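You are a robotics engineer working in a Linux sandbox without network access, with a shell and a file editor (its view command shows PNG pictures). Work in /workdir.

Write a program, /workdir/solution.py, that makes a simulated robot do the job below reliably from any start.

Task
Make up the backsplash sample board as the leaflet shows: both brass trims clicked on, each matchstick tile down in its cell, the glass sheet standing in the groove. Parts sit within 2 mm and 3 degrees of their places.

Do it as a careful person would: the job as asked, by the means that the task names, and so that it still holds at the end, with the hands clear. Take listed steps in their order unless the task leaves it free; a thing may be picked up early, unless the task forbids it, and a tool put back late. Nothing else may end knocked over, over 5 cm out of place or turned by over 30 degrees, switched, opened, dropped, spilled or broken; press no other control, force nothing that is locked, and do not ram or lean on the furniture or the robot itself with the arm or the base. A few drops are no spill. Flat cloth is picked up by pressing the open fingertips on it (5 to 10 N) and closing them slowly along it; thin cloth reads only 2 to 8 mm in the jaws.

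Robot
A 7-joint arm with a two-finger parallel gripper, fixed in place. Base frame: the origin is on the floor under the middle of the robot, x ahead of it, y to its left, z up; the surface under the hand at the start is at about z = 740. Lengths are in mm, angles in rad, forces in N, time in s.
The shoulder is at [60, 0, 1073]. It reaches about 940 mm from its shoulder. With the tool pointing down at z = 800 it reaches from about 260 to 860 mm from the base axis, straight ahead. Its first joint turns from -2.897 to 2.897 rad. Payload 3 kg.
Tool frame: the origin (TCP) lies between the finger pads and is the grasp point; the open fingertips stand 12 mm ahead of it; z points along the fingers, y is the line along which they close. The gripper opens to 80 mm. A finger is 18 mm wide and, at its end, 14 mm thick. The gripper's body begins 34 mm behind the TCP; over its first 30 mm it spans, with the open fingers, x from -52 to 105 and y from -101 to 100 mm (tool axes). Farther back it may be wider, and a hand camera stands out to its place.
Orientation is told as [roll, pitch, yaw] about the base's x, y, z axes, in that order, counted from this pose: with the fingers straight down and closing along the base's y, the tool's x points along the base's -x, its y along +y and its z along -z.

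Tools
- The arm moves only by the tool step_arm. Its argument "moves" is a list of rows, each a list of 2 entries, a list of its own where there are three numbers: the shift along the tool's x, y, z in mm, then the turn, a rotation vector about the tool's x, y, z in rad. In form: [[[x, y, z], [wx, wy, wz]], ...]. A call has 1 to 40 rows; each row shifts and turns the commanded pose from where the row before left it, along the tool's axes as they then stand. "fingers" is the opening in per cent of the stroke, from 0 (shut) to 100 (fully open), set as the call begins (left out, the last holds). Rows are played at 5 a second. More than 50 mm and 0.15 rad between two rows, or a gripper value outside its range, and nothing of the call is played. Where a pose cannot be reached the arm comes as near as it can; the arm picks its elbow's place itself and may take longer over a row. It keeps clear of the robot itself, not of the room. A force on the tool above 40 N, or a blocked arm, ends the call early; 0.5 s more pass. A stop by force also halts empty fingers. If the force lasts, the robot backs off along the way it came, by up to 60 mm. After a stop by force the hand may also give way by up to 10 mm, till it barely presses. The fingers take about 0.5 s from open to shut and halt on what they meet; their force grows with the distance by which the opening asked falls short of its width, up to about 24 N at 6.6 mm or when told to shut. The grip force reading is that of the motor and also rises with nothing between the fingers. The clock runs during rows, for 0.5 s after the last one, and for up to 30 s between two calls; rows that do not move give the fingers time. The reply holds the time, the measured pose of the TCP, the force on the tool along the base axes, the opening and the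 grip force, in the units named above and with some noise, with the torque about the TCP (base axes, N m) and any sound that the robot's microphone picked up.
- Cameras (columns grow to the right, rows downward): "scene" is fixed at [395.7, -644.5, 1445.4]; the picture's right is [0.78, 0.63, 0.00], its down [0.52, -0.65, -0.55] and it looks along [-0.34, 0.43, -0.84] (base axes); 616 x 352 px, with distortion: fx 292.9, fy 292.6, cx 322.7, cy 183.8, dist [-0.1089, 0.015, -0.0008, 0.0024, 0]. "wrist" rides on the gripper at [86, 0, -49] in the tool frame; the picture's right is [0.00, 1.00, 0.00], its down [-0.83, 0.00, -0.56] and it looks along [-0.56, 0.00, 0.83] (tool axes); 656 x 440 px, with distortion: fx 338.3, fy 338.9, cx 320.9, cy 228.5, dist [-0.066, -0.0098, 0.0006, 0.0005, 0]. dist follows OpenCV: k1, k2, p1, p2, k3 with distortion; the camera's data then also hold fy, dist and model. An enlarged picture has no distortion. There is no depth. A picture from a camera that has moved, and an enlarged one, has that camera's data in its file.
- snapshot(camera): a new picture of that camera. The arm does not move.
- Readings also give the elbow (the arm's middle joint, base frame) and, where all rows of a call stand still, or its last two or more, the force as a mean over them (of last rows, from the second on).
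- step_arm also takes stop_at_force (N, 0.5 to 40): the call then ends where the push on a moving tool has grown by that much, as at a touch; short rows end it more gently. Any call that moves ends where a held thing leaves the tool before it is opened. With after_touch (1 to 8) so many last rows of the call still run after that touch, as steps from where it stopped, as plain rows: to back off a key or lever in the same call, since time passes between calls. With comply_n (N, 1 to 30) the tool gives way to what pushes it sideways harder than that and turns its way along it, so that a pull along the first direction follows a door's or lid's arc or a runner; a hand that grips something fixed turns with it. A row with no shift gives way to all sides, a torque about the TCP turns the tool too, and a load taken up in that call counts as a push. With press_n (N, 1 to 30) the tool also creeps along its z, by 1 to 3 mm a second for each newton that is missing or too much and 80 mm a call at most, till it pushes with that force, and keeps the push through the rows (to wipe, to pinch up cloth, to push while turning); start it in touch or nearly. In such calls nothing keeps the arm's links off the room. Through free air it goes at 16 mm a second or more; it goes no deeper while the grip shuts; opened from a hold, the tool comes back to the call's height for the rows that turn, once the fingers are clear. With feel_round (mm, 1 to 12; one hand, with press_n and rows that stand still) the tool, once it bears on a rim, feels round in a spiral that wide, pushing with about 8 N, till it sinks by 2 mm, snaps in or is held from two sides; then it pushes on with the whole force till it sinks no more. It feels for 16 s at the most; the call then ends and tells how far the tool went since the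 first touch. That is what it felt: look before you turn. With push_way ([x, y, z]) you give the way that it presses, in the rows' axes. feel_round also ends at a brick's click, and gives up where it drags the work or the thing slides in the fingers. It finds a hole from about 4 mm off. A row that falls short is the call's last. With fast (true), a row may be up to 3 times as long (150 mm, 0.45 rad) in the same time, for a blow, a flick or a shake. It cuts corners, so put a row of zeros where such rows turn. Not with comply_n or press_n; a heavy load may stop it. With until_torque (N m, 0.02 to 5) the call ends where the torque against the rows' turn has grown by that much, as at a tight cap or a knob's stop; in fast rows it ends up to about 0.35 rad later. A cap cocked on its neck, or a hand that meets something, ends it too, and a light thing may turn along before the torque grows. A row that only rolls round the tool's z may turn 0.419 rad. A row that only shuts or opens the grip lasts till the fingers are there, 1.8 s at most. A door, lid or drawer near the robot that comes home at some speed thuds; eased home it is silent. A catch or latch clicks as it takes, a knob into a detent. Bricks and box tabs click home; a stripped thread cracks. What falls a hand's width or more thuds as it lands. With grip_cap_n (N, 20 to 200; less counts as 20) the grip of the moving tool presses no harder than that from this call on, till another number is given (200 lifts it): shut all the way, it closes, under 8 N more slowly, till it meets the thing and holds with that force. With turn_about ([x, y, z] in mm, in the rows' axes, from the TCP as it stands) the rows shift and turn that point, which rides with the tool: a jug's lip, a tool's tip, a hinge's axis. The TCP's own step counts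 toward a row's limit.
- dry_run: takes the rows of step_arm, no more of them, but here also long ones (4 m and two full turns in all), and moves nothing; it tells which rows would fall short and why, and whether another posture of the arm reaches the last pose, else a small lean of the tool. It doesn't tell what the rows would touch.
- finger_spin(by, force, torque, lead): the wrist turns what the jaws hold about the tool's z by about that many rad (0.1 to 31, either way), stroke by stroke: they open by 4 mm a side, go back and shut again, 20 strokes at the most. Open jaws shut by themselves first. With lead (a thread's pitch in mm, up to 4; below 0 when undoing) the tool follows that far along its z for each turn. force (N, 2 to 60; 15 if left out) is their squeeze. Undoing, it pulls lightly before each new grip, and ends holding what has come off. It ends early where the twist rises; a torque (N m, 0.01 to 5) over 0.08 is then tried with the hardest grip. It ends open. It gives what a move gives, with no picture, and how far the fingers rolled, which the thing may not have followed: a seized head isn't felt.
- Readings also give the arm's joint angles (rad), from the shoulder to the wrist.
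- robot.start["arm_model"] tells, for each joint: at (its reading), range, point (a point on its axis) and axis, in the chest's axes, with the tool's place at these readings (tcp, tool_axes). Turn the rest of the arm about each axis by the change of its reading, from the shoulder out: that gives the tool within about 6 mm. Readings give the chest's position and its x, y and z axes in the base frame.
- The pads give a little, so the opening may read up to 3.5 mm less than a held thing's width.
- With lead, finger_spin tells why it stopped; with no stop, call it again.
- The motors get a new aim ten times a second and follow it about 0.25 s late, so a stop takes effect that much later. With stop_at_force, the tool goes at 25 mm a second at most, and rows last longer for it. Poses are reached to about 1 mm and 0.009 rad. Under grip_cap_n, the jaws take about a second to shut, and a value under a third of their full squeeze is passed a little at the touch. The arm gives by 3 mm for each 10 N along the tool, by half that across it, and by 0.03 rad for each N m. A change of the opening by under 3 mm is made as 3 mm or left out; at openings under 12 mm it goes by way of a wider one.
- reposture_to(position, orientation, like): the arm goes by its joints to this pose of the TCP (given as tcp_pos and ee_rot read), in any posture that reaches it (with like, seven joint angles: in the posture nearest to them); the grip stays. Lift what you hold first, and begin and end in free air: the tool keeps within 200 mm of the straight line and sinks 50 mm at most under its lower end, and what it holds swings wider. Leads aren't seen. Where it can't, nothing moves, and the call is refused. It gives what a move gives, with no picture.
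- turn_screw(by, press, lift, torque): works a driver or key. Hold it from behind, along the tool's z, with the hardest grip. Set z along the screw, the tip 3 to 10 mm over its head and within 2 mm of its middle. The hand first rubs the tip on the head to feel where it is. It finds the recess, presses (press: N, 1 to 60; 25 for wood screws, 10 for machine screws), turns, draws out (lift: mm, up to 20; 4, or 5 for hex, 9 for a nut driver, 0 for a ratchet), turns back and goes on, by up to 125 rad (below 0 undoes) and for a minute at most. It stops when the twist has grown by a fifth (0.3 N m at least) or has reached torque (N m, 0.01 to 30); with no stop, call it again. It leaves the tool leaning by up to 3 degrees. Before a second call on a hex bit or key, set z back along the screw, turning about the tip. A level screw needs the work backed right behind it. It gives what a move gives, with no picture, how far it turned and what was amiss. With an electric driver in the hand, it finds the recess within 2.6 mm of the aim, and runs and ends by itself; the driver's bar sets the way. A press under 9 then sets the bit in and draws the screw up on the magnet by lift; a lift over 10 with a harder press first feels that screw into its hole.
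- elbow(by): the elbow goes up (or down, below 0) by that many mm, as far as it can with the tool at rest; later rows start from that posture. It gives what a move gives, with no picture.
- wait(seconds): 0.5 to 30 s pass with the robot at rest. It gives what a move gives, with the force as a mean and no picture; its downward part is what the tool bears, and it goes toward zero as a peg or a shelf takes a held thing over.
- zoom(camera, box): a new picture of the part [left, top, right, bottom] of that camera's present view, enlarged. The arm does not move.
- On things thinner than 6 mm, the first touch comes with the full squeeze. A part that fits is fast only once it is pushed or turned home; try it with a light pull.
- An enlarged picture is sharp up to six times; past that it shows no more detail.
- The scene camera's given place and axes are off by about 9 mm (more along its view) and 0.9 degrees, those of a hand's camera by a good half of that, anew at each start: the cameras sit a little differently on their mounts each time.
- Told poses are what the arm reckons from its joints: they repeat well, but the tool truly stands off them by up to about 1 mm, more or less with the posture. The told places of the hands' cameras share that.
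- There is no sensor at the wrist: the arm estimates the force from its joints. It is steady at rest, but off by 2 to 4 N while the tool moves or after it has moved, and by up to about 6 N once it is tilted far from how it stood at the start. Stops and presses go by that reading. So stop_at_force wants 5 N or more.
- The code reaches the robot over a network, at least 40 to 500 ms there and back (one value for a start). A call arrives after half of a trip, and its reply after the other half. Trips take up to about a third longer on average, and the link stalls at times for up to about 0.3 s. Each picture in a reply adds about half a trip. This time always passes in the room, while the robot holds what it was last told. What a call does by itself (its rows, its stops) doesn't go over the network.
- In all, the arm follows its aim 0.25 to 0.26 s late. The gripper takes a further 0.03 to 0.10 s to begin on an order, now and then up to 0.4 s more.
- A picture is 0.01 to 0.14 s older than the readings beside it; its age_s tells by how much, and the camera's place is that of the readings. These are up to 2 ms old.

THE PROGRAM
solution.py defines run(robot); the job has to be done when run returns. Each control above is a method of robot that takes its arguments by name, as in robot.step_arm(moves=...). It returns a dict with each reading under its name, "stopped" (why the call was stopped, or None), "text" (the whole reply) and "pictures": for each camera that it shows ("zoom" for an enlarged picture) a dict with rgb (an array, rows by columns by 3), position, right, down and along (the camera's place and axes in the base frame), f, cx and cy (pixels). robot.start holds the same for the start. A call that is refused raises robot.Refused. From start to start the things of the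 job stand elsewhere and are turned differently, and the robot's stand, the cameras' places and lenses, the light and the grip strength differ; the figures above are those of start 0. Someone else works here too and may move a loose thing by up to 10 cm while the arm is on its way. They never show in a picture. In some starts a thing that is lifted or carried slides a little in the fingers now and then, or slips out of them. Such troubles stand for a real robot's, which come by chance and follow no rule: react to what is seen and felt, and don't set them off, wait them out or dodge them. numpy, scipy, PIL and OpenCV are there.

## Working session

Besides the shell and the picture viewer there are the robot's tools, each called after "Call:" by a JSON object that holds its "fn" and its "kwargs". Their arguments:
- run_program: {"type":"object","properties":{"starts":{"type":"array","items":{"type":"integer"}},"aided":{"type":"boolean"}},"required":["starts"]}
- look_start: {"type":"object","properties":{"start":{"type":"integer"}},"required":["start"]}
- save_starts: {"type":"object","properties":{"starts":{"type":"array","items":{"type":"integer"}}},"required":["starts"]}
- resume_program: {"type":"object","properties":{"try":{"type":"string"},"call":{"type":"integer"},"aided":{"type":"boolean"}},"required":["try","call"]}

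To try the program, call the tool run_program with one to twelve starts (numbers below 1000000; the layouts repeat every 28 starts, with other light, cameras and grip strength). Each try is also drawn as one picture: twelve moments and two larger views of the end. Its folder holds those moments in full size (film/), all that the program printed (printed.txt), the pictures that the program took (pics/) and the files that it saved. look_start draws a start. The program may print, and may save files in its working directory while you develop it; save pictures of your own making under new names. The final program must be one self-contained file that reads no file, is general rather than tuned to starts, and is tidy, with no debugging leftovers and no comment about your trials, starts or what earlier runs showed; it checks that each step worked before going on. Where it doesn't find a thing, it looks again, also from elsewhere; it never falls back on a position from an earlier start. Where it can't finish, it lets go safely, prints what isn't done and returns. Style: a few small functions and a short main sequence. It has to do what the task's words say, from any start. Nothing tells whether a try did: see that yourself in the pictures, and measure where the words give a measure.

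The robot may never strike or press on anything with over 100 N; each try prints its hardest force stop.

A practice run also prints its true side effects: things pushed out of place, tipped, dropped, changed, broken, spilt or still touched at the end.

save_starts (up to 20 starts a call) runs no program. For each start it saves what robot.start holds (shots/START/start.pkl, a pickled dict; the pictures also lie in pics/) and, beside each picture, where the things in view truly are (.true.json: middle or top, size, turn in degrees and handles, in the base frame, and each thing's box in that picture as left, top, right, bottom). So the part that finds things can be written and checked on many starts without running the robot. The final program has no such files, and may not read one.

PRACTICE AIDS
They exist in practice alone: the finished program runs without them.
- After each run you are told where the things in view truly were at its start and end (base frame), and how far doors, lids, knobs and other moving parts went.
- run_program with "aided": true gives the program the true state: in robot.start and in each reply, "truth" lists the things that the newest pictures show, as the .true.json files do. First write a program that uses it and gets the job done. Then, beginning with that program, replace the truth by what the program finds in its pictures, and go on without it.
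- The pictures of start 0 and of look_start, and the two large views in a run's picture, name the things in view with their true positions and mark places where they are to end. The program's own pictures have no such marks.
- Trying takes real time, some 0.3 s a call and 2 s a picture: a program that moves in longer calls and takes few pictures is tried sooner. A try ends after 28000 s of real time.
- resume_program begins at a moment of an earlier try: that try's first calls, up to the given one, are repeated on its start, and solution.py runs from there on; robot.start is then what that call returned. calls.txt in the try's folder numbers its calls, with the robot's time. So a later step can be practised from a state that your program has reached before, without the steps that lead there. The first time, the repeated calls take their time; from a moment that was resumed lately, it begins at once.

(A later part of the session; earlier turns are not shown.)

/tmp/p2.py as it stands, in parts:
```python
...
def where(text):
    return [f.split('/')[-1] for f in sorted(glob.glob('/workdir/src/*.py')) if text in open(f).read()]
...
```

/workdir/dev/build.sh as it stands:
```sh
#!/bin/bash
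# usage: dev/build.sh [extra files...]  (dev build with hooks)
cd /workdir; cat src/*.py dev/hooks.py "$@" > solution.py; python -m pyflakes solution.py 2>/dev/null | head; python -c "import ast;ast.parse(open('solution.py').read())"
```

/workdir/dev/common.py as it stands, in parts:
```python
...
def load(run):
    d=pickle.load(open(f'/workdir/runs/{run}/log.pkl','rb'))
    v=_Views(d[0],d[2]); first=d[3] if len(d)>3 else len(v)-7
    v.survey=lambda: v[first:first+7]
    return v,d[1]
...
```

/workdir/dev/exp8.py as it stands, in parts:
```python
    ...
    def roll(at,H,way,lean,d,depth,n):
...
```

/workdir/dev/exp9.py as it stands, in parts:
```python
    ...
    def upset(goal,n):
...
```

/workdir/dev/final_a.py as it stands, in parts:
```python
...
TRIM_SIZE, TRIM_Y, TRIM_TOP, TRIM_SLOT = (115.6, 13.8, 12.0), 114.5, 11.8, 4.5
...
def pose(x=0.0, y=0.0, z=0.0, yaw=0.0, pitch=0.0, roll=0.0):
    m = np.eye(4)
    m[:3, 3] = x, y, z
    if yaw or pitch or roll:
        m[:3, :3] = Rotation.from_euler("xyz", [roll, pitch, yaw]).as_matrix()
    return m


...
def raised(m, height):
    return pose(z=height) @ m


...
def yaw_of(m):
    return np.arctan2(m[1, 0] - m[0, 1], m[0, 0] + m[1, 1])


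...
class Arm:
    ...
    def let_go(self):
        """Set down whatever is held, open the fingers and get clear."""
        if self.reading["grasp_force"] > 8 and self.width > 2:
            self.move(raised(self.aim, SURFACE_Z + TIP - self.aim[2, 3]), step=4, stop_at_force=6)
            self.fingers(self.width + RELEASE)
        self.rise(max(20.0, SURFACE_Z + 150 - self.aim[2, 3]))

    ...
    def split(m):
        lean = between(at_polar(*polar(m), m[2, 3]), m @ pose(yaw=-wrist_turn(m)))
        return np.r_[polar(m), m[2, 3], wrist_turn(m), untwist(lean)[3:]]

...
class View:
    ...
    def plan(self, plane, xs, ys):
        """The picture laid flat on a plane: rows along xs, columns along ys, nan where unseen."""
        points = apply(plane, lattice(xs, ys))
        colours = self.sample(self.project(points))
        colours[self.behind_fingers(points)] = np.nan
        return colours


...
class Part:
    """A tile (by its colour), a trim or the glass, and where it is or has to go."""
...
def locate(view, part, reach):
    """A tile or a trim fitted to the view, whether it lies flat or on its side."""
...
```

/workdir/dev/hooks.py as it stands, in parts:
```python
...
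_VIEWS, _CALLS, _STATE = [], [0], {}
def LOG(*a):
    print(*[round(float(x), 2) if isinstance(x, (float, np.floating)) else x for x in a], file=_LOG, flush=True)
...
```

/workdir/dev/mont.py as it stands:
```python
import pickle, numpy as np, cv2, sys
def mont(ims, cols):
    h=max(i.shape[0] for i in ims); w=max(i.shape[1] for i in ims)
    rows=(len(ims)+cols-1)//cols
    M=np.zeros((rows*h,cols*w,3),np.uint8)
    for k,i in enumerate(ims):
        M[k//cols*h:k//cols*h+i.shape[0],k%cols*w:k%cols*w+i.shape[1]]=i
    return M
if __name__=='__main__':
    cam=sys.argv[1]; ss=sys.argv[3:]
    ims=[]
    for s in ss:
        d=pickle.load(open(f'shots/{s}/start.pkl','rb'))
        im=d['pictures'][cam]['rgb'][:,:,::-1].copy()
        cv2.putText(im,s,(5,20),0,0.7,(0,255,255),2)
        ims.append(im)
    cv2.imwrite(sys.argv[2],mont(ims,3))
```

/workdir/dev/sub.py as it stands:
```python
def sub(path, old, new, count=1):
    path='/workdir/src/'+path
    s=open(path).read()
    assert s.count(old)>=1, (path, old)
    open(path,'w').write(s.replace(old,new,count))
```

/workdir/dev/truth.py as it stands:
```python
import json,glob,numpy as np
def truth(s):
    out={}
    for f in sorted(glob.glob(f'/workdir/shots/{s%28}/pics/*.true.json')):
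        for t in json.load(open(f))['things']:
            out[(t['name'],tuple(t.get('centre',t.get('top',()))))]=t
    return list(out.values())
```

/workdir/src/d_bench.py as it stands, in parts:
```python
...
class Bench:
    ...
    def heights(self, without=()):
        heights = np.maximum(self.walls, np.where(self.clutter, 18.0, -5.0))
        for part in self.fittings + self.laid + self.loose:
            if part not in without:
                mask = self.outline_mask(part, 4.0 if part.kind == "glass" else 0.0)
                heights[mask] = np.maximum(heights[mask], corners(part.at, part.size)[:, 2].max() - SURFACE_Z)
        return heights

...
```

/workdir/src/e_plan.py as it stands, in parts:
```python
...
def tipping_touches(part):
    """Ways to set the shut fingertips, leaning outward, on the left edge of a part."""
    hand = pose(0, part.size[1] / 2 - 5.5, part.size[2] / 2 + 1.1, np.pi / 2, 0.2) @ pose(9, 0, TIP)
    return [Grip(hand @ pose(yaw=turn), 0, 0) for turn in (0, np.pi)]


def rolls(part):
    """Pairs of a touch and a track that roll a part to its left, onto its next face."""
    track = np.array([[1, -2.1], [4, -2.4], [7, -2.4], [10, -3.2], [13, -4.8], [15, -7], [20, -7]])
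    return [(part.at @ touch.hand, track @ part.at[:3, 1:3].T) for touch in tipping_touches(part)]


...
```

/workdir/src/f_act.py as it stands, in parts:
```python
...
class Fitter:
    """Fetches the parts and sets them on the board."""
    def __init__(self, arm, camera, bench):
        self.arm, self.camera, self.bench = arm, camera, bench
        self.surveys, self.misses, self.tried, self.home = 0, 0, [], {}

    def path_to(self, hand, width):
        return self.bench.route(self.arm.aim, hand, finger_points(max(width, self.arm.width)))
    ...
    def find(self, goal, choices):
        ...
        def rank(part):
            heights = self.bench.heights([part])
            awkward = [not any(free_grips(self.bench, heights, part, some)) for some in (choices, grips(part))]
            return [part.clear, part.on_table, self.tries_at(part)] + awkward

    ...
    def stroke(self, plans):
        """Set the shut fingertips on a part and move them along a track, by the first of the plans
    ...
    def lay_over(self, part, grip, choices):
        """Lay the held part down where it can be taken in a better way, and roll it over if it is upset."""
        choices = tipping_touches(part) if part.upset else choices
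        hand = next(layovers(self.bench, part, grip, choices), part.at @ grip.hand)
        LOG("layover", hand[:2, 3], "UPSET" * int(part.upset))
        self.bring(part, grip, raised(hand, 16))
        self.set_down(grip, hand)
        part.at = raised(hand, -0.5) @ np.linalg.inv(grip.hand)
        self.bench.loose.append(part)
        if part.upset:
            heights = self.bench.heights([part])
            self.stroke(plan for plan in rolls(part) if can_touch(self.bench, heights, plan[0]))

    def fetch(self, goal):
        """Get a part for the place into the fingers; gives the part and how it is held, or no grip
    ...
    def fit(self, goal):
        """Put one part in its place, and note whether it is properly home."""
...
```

View /workdir/runs/044_start257015/film.png

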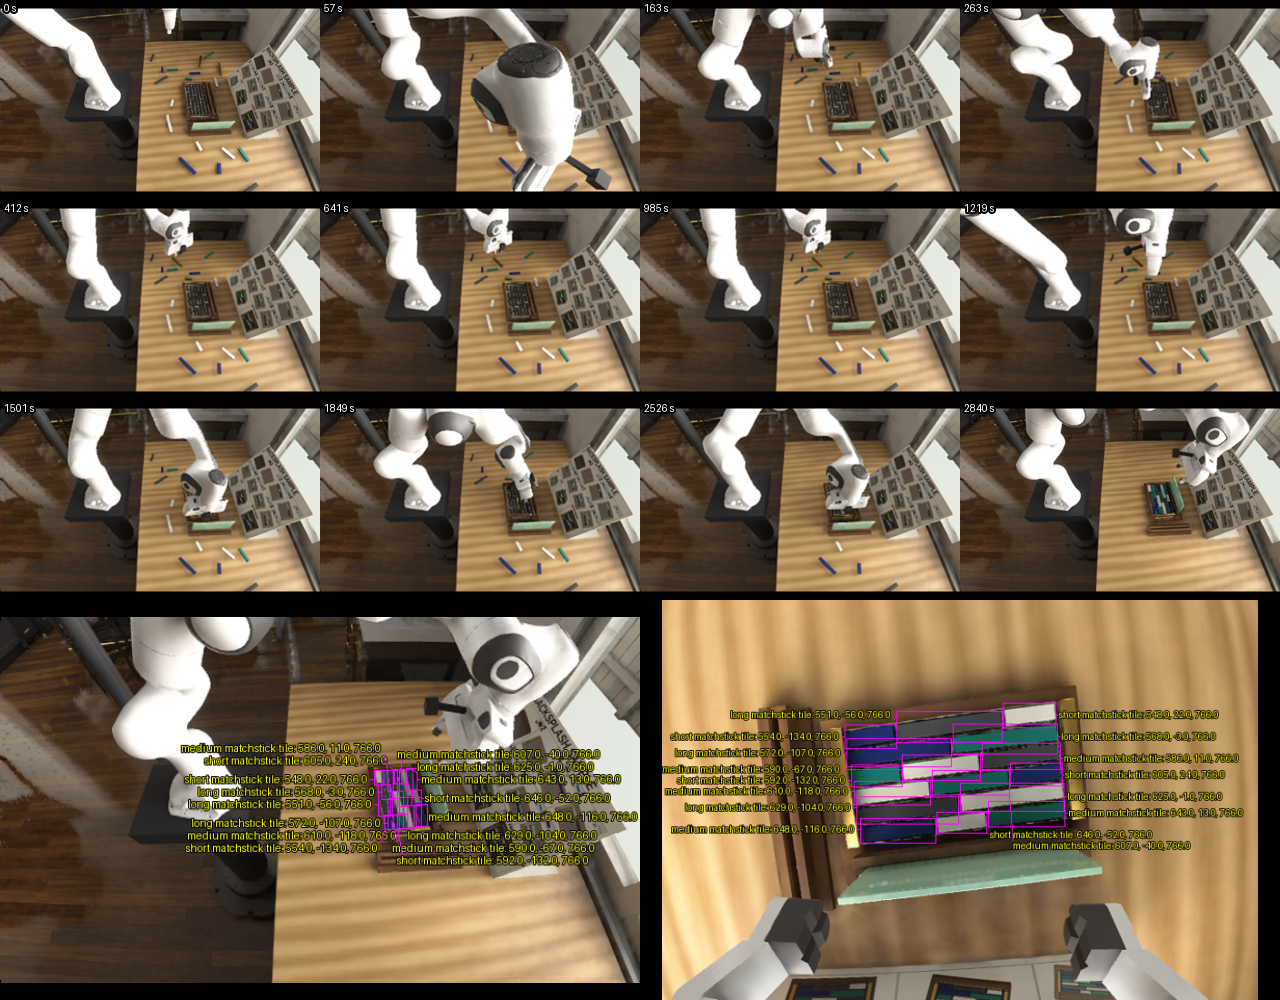

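```bash
cd /workdir && python dev/ev.py 044_start257015:0 70 | cut -c1-260; python dev/ev.py 044_start257015:1 400 | tail -50 | cut -c1-260; cat dev/hooks.py; ls runs/044_start257015 | head; ls runs/044_start257015/pics | head -5; ls dev
```

```text
044_start257015 ===== 0 brass 115.6 call 30
grip [662.13 279.75] 663.94 [0. 0.] 13.8 27.8 turn 0.86
v15 hover brass [0.26 1.04 0.76] 0.85 0
gripped 13.8 13.5 32.8 -0.17
v16 in hand [ 0.42 0.04 -12.95] [ 0.42 0.04 -1.72] 1.0 0.68 1.0
 EVENT 38 81.6 None stopped in row 19: the held thing left the tool; the commanded pose is now the measured one [582.6, 65.3, 835.5] 0.0
TROUBLE the arm did not get where it was sent t: 81.6 | tcp_pos: [582.6, 65.3, 835.5] | ee_rot: [0.004, 0.0, 0.005] | force: [0.3, -0.9, 0.1] | torque: [0.22, -0.03, 0.01
reposture [-0.08, -0.227, -0.014, 2.464, -0.003, 0.906, 0.009] [-0.28 -0.29 -0.18 -0. 0. -0. ] None
v17 fallen? 0.17 [ 12.45 145.91 -5. ] 0.34
grip [547.77 210.37] 531.2 [0. 0.] 13.8 27.8 turn -0.77
v18 hover brass [ 4.3 -0.62 -0.24] 0.83 0
gripped 13.8 11.0 33.3 -0.1
layover [519.96 253.1 ] UPSET
down [0.27 0.37 0.4 ] 757.9 [-0.3, -1.1, 0.1] False
slide [509.64 247.42 765.26] 513.22 by [-17.52 -9.64 -7. ] turn 3.14 tilt 0.2 refused 0
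touched True -0.18 [ 0.3 0.25 -0.06] [-0.8, -0.3, -0.1]
slid [0.0, 0.7, -0.1] None
v19 fallen? 0.0 [-1.86 0.08 11.4 ] 0.0
grip [515.91 248.29] 519.14 [0. 0.] 13.8 27.8 turn 1.58
v20 hover brass [-0.51 -1. 0.2 ] 0.94 0
gripped 13.8 13.1 33.1 0.08 UPSET
layover [541.86 265.16] UPSET
down [ 0.68 0.16 -0.22] 757.9 [-0.2, -0.2, 0.4] False
slide [530.75 259.04 763.46] 537.32 by [-17.52 -9.64 -7. ] turn 3.14 tilt 0.2 refused 0
touched True -0.18 [-0.4 -0.33 -0.19] [0.0, -1.1, 0.9]
slid [-0.1, 0.1, 0.4] None
v21 fallen? 0.0 [ 0. 0. 11.4] 0.0
grip [531.7 260.41] 538.81 [0. 0.] 12.0 26.0 turn -1.57
v22 hover brass [-0.94 1.25 0.47] 1.0 0
gripped 12.0 11.2 33.1 0.12 UPSET
layover [519.96 253.1 ] UPSET
down [-0.5 0.24 -0.18] 759.7 [-0.7, -1.3, -0.9] False
slide [509.64 247.42 765.26] 513.22 by [-17.52 -9.64 -7. ] turn 3.14 tilt 0.2 refused 0
touched True 0.55 [-0.38 0.12 0.55] [-0.9, -0.5, -0.1]
slid [0.3, -0.3, 0.3] None
v23 fallen? 0.0 [ 1.91 1.78 11.4 ] 0.86
grip [789.08 199.8 ] 755.96 [0. 0.] 13.8 27.8 turn 1.16
v24 hover brass [-0.37 2.42 0.5 ] 0.92 0
gripped 13.8 13.5 32.9 -0.46
v25 in hand [ -0.46 0.07 -11.72] [-0.46 0.07 -0.79] 1.0 0.83 0.81
v26 in hand [ -0.68 0.17 -10.83] [-0.22 0.1 0.89] 0.95 0.74 0.9
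down [ 0.07 0.43 -0.49] 779.9 [-1.8, -0.8, 0.2] False
 EVENT 120 247.8 snap stopped in row 13: the force on the tool changed by as much as was asked; the commanded pose now lies on the row's line, as far along as the tool go
pressed 0.41 [-1.4, -0.5, 1.1] 1 tilt 0.0
slide [493.99 273.94 765.26] 513.22 by [-16.91 -10.68 -7. ] turn 3.14 tilt 0.2 refused 0
touched True 0.55 [-0.16 0.34 0.48] [-1.0, 0.1, 1.0]
slid [-0.3, -1.0, 1.7] None
v70 fallen? 0.0 [ 0. 0. 11.4] 0.0
grip [498.58 275.94] 518.16 [26. -0.] 13.8 27.8 turn -1.62
v71 hover brass [ 1.71 -0.48 0.21] 1.0 21
gripped 13.8 12.9 33.3 -0.32
v72 in hand [ 27.23 -0.03 -14.62] [ 1.23 -0.03 -0.53] 1.0 0.74 0.92
v73 in hand [ 27.63 0.1 -13.89] [0.4 0.13 0.73] 0.97 0.95 0.82
down [-0.35 0.18 0.26] 785.52 [0.2, -0.6, 1.0] False
pressed 8.39 [-0.4, -1.9, 2.2] 1 tilt 0.0
v74 laid [-0.49 0.59 -0.18] 0.82 [ 0.81 -0.61 0.09]
v75 board now [ 1.96 0.26 -0.07] 0.99 1
v76 board now [ 1.58 0.11 -0.15] 0.96 1
BOARD MOVED
v77 NOT SEATED [-0.52 2.68 0.02] 0.53 True
slide [ 583.81 -165.21 785.2 ] 549.24 by [ 0. -0. -1.2] turn -1.18 tilt 0.0 refused 0
touched True 8.1 [0.14 0.13 8.08] [-1.1, -1.3, 1.3]
 EVENT 619 1391.7 None stopped in row 11: the force on the tool passed its limit at 40 N (the readings are from after the stop); the commanded pose is now the measured on
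pressed 7.78 [-0.8, -2.0, 4.0] 1 tilt 0.0
v78 laid [ 1.08 0.56 -0.27] 0.75 [ 0.67 -0.63 0.09]
v79 board now [-0.28 -0.38 -0.04] 0.99 1
v80 board now [ 0.11 -0.08 -0. ] 0.99 1
v81 NOT SEATED [0.52 2.48 0.42] 0.65 True
sweep [63.25 0. 26.49] 0.55 False [0.3, 0.1, 0.4]
sweep [-71.8 0. 19.6] 0.0 True None
sweep [ 0. 13.9 19.6] 0.0 True None
sweep [ 0. -9.1 21.93] 0.35 True None
pressed 7.97 [-1.9, -0.8, 3.6] 1 tilt 0.0
v82 laid [-0.78 0.86 -0.08] 0.84 [ 0.66 -0.67 0.07]
v83 board now [-0.11 -0.08 -0.04] 1.0 1
v84 board now [ 0.14 -0.12 -0.01] 0.98 1
v85 NOT SEATED [ 1.24 2.24 -0.05] 0.75 True
slide [ 583.81 -165.21 785.2 ] 549.24 by [ 0. -0. -1.2] turn -1.18 tilt 0.0 refused 0
touched True 7.86 [ 0.33 -0.09 7.79] [-0.7, -1.0, 0.8]
pressed 7.69 [-2.7, -0.6, 5.9] 1 tilt 0.0
v86 laid [-0.61 0.9 -0.01] 0.84 [ 0.49 -0.68 0.08]
v87 board now [ 0.11 -0.52 -0.07] 1.0 1
v88 board now [ 0.16 -0.06 0.02] 0.98 1
v89 NOT SEATED [1.62 2.43 0.37] 0.55 True
sweep [63.25 0. 26.49] 0.55 False [-2.0, 0.5, 1.2]
sweep [-71.8 0. 19.6] 0.0 True None
sweep [ 0. 13.9 19.6] 0.0 True [-0.5, 0.6, 1.7]
sweep [ 0. -9.1 21.93] 0.35 True None
 EVENT 699 1571.0 None stopped in row 10: the force on the tool passed its limit at 40 N (the readings are from after the stop); the commanded pose is now the measured on
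pressed 8.21 [2.5, -1.5, 1.9] 1 tilt 0.0
v90 laid [-0.54 1.01 -0.18] 0.84 [ 0.46 -0.63 0.06]
v91 board now [ 0.02 -0.11 0.09] 1.0 1
v92 board now [ 0.16 -0.14 0.03] 0.96 1
v93 NOT SEATED [ 1.69 2.53 -0.13] 0.68 True


import pickle, time as _time, traceback as _tb
np.set_printoptions(precision=2, suppress=True, linewidth=200)
_LOG = open("log.txt", "w")
_VIEWS, _CALLS, _STATE = [], [0], {}
def LOG(*a):
    print(*[round(float(x), 2) if isinstance(x, (float, np.floating)) else x for x in a], file=_LOG, flush=True)
def TRUTH(at):
    T = _STATE.get("truth")
    if not T: return ""
    T = T["things"] if isinstance(T, dict) else T
    T = [t for t in T if "centre" in t]
    if not T: return ""
    t = min(T, key=lambda t: np.linalg.norm(np.array(t["centre"]) - at[:3, 3]))
    m = between(at, pose(*t["centre"], np.radians(t["yaw"])))
    return "| true %s %s yaw %.0f tilt %s" % (t["name"][:6], np.round(m[:3, 3], 1), np.degrees(wrap(yaw_of(m), 0, np.pi)), t["tilt"])
_look = Camera.look
def _rec(self, points=None):
    v = _look(self, points)
    _STATE["correction"] = self.correction
    pic = dict(v.picture); pic["rgb"] = cv2.imencode(".png", np.ascontiguousarray(pic["rgb"]))[1]
    _VIEWS.append((pic, v.width, self.mount))
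    LOG("  view", len(_VIEWS) - 1, "t", self.arm.reading["t"], "call", _CALLS[0])
    return v
Camera.look = _rec
_init = Bench.__init__
def _bench(self, board, views):
    _STATE["board"], _STATE["survey"] = board, len(_VIEWS) - len(views)
    _init(self, board, views)
Bench.__init__ = _bench
class _Counted:
    def __init__(self, robot): self._r = robot
    def __getattr__(self, name):
        f = getattr(self._r, name)
        if name in ("start", "Refused"): return f
        def call(**k):
            _CALLS[0] += 1
            r = f(**k)
            if name == "zoom": _STATE["truth"] = r.get("truth")
            if name == "step_arm" and (r.get("heard") or r["stopped"] and "stop_at_force" not in k or "40" in str(r["stopped"])):
                LOG("  EVENT", _CALLS[0], r["t"], r.get("heard"), r["stopped"], r["tcp_pos"], r["width"])
            return r
        return call
_run = run
def run(robot):
    try:
        _run(_Counted(robot))
    except Exception:
        LOG(_tb.format_exc()); raise
    finally:
        pickle.dump((_VIEWS, _STATE.get("board"), _STATE.get("correction"), _STATE.get("survey")), open("log.pkl", "wb"))
calls.txt
film
film.png
log.pkl
log.txt
pics
printed.txt
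solution.py
000_scene.json
000_scene.png
000_wrist.json
000_wrist.png
002_zoom.json
base.py
boards.pkl
build.sh
cal.pkl
collect.py
colours.pkl
common.py
ends.py
ev.py
exp1.py
exp10.py
exp11.py
exp12.py
exp2.py
exp3.py
exp4.py
exp5.py
exp6.py
exp7.py
exp8.py
exp9.py
final.py
final_a.py
fit1.py
fit2.py
fit3.py
hooks.py
inhand.pkl
mont.py
s.py
short.py
showlog.py
src_ctx3
src_ctx4
src_ctx5
src_ctx6
src_ctx7a
src_ctx8a
sub.py
t2.py
t_17.py
t_bench.py
t_board.py
t_cal.py
t_cal2.py
t_cell.py
t_col.py
t_col2.py
t_cover.py
t_dbg.py
t_dist.py
t_div.py
t_drag.py
t_extra.py
t_fallen.py
t_false.py
t_feat.py
t_floor.py
t_glare.py
t_glass.py
t_glass2.py
t_inhand.py
t_inhand2.py
t_inhand3.py
t_leaf.py
t_map.py
t_mount.py
t_mount2.py
t_plan.py
t_remap.py
t_slides.py
t_slot.py
t_spot.py
t_sweep.py
t_track.py
t_walls.py
t_x.py
truth.py
x0.pkl
```

```bash
cd /workdir && cat dev/t_slot.py; cat dev/s.py; cat dev/showlog.py; cat dev/common.py | head -40
```

```text
exec(open('/workdir/dev/common.py').read())
import re
def feat(view,at):
    xs=np.linspace(-44,44,23)
    P=np.array([[[x,y,6.0] for x in xs] for y in (-4.4,-1.2,0,1.2,4.4)])
    pts=apply(at,P); c=view.sample(view.project(pts)); c[view.behind_fingers(pts)]=np.nan
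    l=np.log(c+8); gr=l[...,1]-l[...,0]
    d=np.minimum(gr[0],gr[4])-gr[1:4].mean(0)
    return np.nanmedian(d), np.nanpercentile(d,75), np.isfinite(d).sum()
for s in range(12):
    run=f'018_start{s}'; v,_=load(run); L=open(f'/workdir/runs/{run}/log.txt').read().split('=====')
    out=[]
    for sec in L[1:3]:
        ls=sec.split('\n')
        for i,l in enumerate(ls):
            if l.startswith('hover (') or l.startswith('in hand') and ls[i-2].startswith('gripped'):
                k=int(ls[i-1].split()[1]); view=v[k]
                at=view.hand@pose(0,0,-11.4-(75 if l[0]=='h' else 0)); at[2,3]=746
                p=Part('brass',TRIM_SIZE,at).fitted(view,9 if l[0]=='h' else 3)
                out.append(f"{l[0]}{k}:{p.share:.2f} {feat(view,p.at)[0]:.3f}/{feat(view,p.at)[1]:.3f}")
    print(s,' | '.join(out))
for run,rng in (('021_start4',range(31,46,2)),('022_start4',range(17,66,2))):
    v,_=load(run); out=[]
    for k in rng:
        ps=[p for p in spot_parts(v[k-1]) if p.kind=='brass']; c=v[k].camera[:3,3]
        p=min(ps,key=lambda p:np.hypot(*(p.at[:2,3]-c[:2]))).fitted(v[k],3)
        out.append(f"{k}:{feat(v[k],p.at)[0]:.3f}")
    print(run,' '.join(out))
exec(open('/workdir/dev/sub.py').read())
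import glob
def where(text):
    return [f.split('/')[-1] for f in sorted(glob.glob('/workdir/src/*.py')) if text in open(f).read()]
def s(old,new):
    f=where(old); assert len(f)==1,(old,f); sub(f[0],old,new)
exec(open('/workdir/dev/common.py').read())
ims=[]
for spec in sys.argv[3:]:
    run,idx=spec.split(':'); v,_=load(run)
    for k in idx.split(','):
        im=cv2.resize(v[int(k)].rgb,(656,440)); cv2.putText(im,f'{run}:{k}',(5,22),0,0.8,(255,0,255),2); ims.append(im)
show(ims,int(sys.argv[1]),scale=float(sys.argv[2]))
import pickle,sys,glob,time
sys.path.insert(0,'/workdir/dev')
from truth import truth
from mont import mont
import glob as _g
for _f in sorted(_g.glob('/workdir/src/*.py')): exec(compile(open(_f).read(),_f,'exec'))
np.set_printoptions(precision=2,suppress=True,linewidth=190)
def LOG(*a): pass
def TRUTH(*a): return ""
def _pic(p):
    return dict(p,rgb=cv2.imdecode(p['rgb'],1)) if p['rgb'].ndim<3 else p
class _Views:
    def __init__(s,log,corr): s.log,s.corr=log,corr
    def __len__(s): return len(s.log)
    def __getitem__(s,k):
        if isinstance(k,slice): return [s[i] for i in range(*k.indices(len(s)))]
        return View(_pic(s.log[k][0]),s.corr,*s.log[k][1:])
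def load(run):
    d=pickle.load(open(f'/workdir/runs/{run}/log.pkl','rb'))
    v=_Views(d[0],d[2]); first=d[3] if len(d)>3 else len(v)-7
    v.survey=lambda: v[first:first+7]
    return v,d[1]
def show(ims,cols,name='a',scale=1):
    m=mont([np.clip(np.nan_to_num(i if i.ndim==3 else np.dstack([i]*3)),0,255).astype(np.uint8)[:,:,::-1] for i in ims],cols)
    cv2.imwrite(f'/workdir/v/{name}.png',cv2.resize(m,None,fx=scale,fy=scale,interpolation=cv2.INTER_AREA))
```

```bash
cd /workdir && cat > dev/t_slot2.py <<'EOF'
exec(open('/workdir/dev/common.py').read())
import re,os
def measure(view, trim):
    xs, ys = np.linspace(-46, 46, 47), TRIM_SLOT * np.array([-3, -2, -1, 0, 1, 2, 3]) / 3
    colours = np.log(view.plan(raised(trim.at, trim.size[2] / 2), xs, ys) + 8)
    steps = np.linalg.norm(np.diff(colours, 3, axis=1)[:, [0, -1]], axis=2)
    return np.mean(steps.min(1) > 0.3), np.nanmedian(steps.min(1))
rows=[]
for run in sorted(os.listdir('/workdir/runs')):
    if run[:3]<'030' or not os.path.exists(f'/workdir/runs/{run}/log.pkl'): continue
    try: v,_=load(run)
    except Exception as e: continue
    L=open(f'/workdir/runs/{run}/log.txt').read().split('=====')
    for sec in L[1:3]:
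        ls=sec.split('\n')
        for i,l in enumerate(ls):
            if l.startswith('hover brass') and i+1<len(ls) and ls[i+1].startswith('gripped') and 'view' in ls[i-1]:
                g=[x for x in ls[:i] if x.startswith('grip [')][-1]
                nums=[float(x) for x in re.findall(r'-?\d+\.?\d*',g)]
                k=int(ls[i-1].split()[1]); view=v[k]
                width=float(ls[i+1].split()[2])
                at=pose(nums[0],nums[1],746,yaw_of(view.hand))
                p=locate(view,Part('brass',TRIM_SIZE,at),6.0)
                rows.append((run,k,width,p.upset,p.share,*measure(view,p),'UPSET' in ls[i+1],p.at,p.size))
pickle.dump(rows,open('/workdir/dev/slot.pkl','wb'))
import collections
flat=[r for r in rows if r[2]>12]
print(len(flat))
print('width hist',sorted(collections.Counter((r[2],r[7]) for r in flat).items()))
for r in flat:
    if r[5]>0.15 or r[2]<13.3: print(r[0],r[1],r[2],r[3],round(r[4],2),round(r[5],2),round(r[6],2),r[7])
EOF
python dev/t_slot2.py; python dev/showlog.py 3 0.65 044_start257015:15,18,20,22,27,29,31,43,71
```

```text
80
width hist [((12.9, False), 1), ((12.9, True), 4), ((13.0, False), 1), ((13.1, True), 5), ((13.2, False), 16), ((13.3, False), 22), ((13.3, True), 1), ((13.4, False), 14), ((13.5, False), 12), ((13.5, True), 1), ((13.6, False), 3)]
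040_start28 18 13.3 False 1.0 0.94 0.62 True
040_start40 15 13.5 False 1.0 0.19 0.09 False
040_start42 15 13.3 False 0.98 0.19 0.12 False
040_start47 15 13.4 False 0.96 0.3 0.21 False
040_start48 15 13.2 False 0.92 0.0 0.03 False
040_start48 20 13.2 False 1.0 0.0 0.07 False
041_start159122 15 13.3 False 1.0 0.17 0.09 False
041_start234635 15 13.2 False 0.94 0.0 0.05 False
041_start234635 18 13.2 False 1.0 0.0 0.03 False
041_start682521 17 13.2 False 0.96 0.17 0.17 False
041_start682521 20 13.2 False 1.0 0.3 0.17 False
041_start931953 16 13.2 False 1.0 0.0 0.1 False
041_start931953 19 13.2 False 1.0 0.0 0.06 False
042_start14593 18 13.2 False 1.0 0.26 0.17 False
042_start14593 23 13.2 False 1.0 0.0 0.06 False
042_start687837 15 13.2 False 0.87 0.02 0.1 False
042_start687837 18 13.2 False 0.92 0.02 0.08 False
042_start925407 17 13.2 False 0.92 0.04 0.09 False
042_start925407 20 13.2 False 1.0 0.09 0.13 False
043_start853728 15 13.0 False 0.98 0.02 0.06 False
044_start14593 18 13.2 False 0.96 0.34 0.18 False
044_start14593 23 13.2 False 0.92 0.0 0.06 False
044_start257015 20 13.1 False 0.94 0.81 0.44 True
044_start257015 27 13.5 False 0.85 0.72 0.49 True
044_start257015 31 13.1 False 0.94 0.85 0.72 True
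044_start257015 35 13.1 False 0.94 0.89 0.73 True
044_start257015 43 12.9 False 0.96 0.89 0.67 True
044_start257015 47 12.9 False 0.87 0.91 0.88 True
044_start257015 55 13.1 False 0.96 0.89 0.82 True
044_start257015 59 13.1 False 0.83 1.0 0.97 True
044_start257015 63 12.9 False 0.92 0.87 0.61 True
044_start257015 67 12.9 False 0.9 1.0 1.24 True
044_start257015 71 12.9 False 0.96 0.45 0.29 False
```

View /workdir/v/a.png

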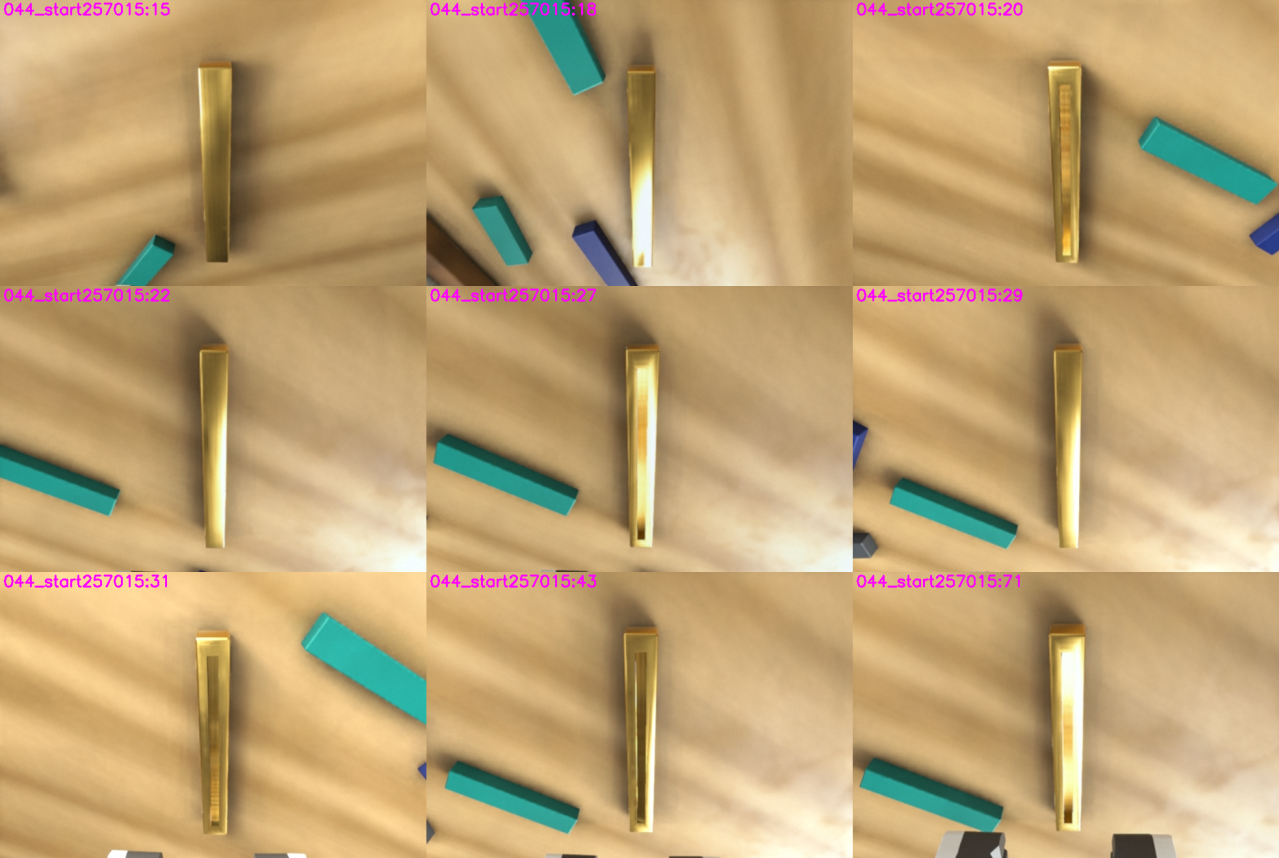

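```bash
cd /workdir && cat > dev/t_slot3.py <<'EOF'
exec(open('/workdir/dev/common.py').read())
rows=pickle.load(open('/workdir/dev/slot.pkl','rb'))
def m0(view, trim, lim=999):
    xs, ys = np.linspace(-46, 46, 47), TRIM_SLOT * np.array([-3, -2, -1, 0, 1, 2, 3]) / 3
    colours = view.plan(raised(trim.at, trim.size[2] / 2), xs, ys)
    steps = np.linalg.norm(np.diff(np.log(colours+8), 3, axis=1)[:, [0, -1]], axis=2)
    ok=colours[...,1].max(1)<lim
    return np.sum((steps.min(1) > 0.3)&ok)/max(ok.sum(),10)
def m1(view, trim, lim=999):
    xs, ys = np.linspace(-46, 46, 47), TRIM_SLOT * np.array([-3, -2, -1, 0, 1, 2, 3]) / 3
    colours = view.plan(raised(trim.at, trim.size[2] / 2), xs, ys)
    steps = np.linalg.norm(np.diff(np.log(colours+8), 3, axis=1)[:, [0, -1]], axis=2)
    ok=colours[...,1].max(1)<lim
    return np.mean(steps.min(1) > np.where(ok,0.3,0.12))
def m2(view, trim):
    # sharpness: curvature at the slot's walls against that between them and the sides
    xs, ys = np.linspace(-46, 46, 93), np.arange(-4.5,4.51,0.25)
    c = view.plan(raised(trim.at, trim.size[2] / 2), xs, ys)
    c=np.sqrt(ndimage.uniform_filter1d(c,5,axis=0))
    g=np.linalg.norm(ndimage.gaussian_filter1d(c,1.0,axis=1,order=3),axis=2)
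    return np.median(np.minimum(g[:,3:15].max(1),g[:,-15:-3].max(1)))
cache={}
out=[]
for run,k,width,up,share,a,b,U,at,size in rows:
    if width<12: continue
    if run not in cache: cache={run:load(run)[0]}
    view=cache[run][k]; p=Part('brass',size,at)
    truth=U or (run,k)==('044_start257015',71)
    out.append((truth,m0(view,p),m0(view,p,250),m0(view,p,240),m1(view,p,245),m2(view,p),run,k))
A=np.array([o[:6] for o in out],float)
for t in (0,1):
    s=np.sort(A[A[:,0]==t][:,1:],axis=0); print(t,len(s)); print(s[-5:] if t==0 else s[:5])
EOF
python dev/t_slot3.py
```

```text
0 68
[[0.19 0.09 0.06 0.53 0.11]
 [0.26 0.09 0.09 0.55 0.12]
 [0.3  0.13 0.11 0.6  0.12]
 [0.3  0.17 0.17 0.62 0.15]
 [0.34 0.3  0.3  0.77 0.18]]
1 12
[[0.45 0.2  0.   0.6  0.16]
 [0.72 0.73 0.   0.81 0.18]
 [0.81 0.81 0.81 0.85 0.18]
 [0.85 0.85 0.85 0.87 0.21]
 [0.87 0.87 0.86 0.89 0.25]]
```

```bash
cd /workdir && cp -r src dev/src_ctx9a && cat dev/short.py dev/exp10.py && python - <<'EOF'
exec(open('/workdir/dev/s.py').read())
s('''        self.surveys, self.misses, self.tried, self.home = 0, 0, [], {}
''','''        self.surveys, self.misses, self.tried, self.home = 0, 0, [], {}
        self.last_roll = np.zeros(3)
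''')
s('''        """Lay the held part down where it can be taken in a better way, and roll it over if it is upset."""
        choices = tipping_touches(part) if part.upset else choices
''','''        """Lay the held part down where it can be taken in a better way. If it is upset, roll it onto
        its next face, going on from the last roll."""
        if part.at[:3, 1] @ self.last_roll < 0:
            part.at, grip = part.at @ pose(yaw=np.pi), replace(grip, hand=pose(yaw=np.pi) @ grip.hand)
        choices = tipping_touches(part) if part.upset else choices
''')
s('''            heights = self.bench.heights([part])
            self.stroke(plan for plan in rolls(part)''','''            heights, self.last_roll = self.bench.heights([part]), part.at[:3, 1]
            self.stroke(plan for plan in rolls(part)''')
EOF
cat > dev/exp13.py <<'EOF'

_fit=Fitter.fit; _done=set()
def _fit_upset(self,goal):
    k=self.bench.goals.index(goal)
    if k==1 and k not in _done:
        _done.add(k)
        part,grip=self.fetch(goal)
        part.upset=True; LOG('INJECT roll')
        self.lay_over(part,grip,[]); part.share=0.0; part.upset=False
        self.last_roll=self.last_roll*(1 if int(self.bench.board[0,3])%4 else -1); self.tried=[]
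    return _fit(self,goal)
Fitter.fit=_fit_upset
_make=Fitter.make_up
def _few(self):
    goals=self.bench.goals
    for goal in goals[:2]:
        LOG("=====", goals.index(goal), goal.kind, goal.size[0], "call", _CALLS[0])
        self.surveys, self.tried = 0, []
        for _ in range(4):
            try:
                if goal not in self.bench.laid: self.fit(goal)
            except Trouble as trouble:
                LOG("TROUBLE", trouble); self.arm.let_go()
    print('home',list(self.home.values()),'snaps',self.arm.snaps)
Fitter.make_up=_few
Fitter.amiss=lambda self: []
EOF
dev/build.sh dev/exp13.py
```

```text
_bring=Fitter.bring; _mk=Fitter.make_up; _dropped=set(); _n={}
def _carry_drop(self,part,goal,grip,_c=Fitter.carry):
    _n.setdefault(id(goal),len(_n))
    if id(goal) in _dropped or (_n[id(goal)]+int(self.bench.board[0,3]))%3 or goal.kind in ('glass',) or (goal.kind=='brass' and not _TRIMS): return _c(self,part,goal,grip)
    _dropped.add(id(goal)); rng=_STATE.setdefault('rng',np.random.default_rng(int(self.bench.board[0,3]*10)))
    h=self.bench.heights([part])
    for _ in range(200):
        at=self.bench.board@pose(rng.uniform(-65,55),rng.uniform(-120,120),rng.uniform(35,55),np.pi/2+rng.normal(0,.5)+np.pi*rng.integers(2))
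        if rng.random()<.15: at=raised(goal.at,25)@pose(*rng.normal(0,4,2),0,np.pi*rng.integers(2))
        hand=at@grip.hand
        if reachable(hand,10) and self.bench.headroom(h,hand,finger_points(80))>10: break
    LOG('INJECT drop',between(self.bench.board,at)[:3,3],np.degrees(wrap(yaw_of(between(self.bench.board,at)),np.pi/2,np.pi)))
    tr=self.arm.travel
    def travel(path,**k):
        tr(path,**k); self.arm.fingers(grip.span+6); self.arm.fingers(0); self.arm.travel=tr
    self.arm.travel=travel
    self.bring(part,grip,hand)
    LOG('NOT DROPPED?')
    return _c(self,part,goal,grip)
Fitter.carry=_carry_drop
_TRIMS=True
```

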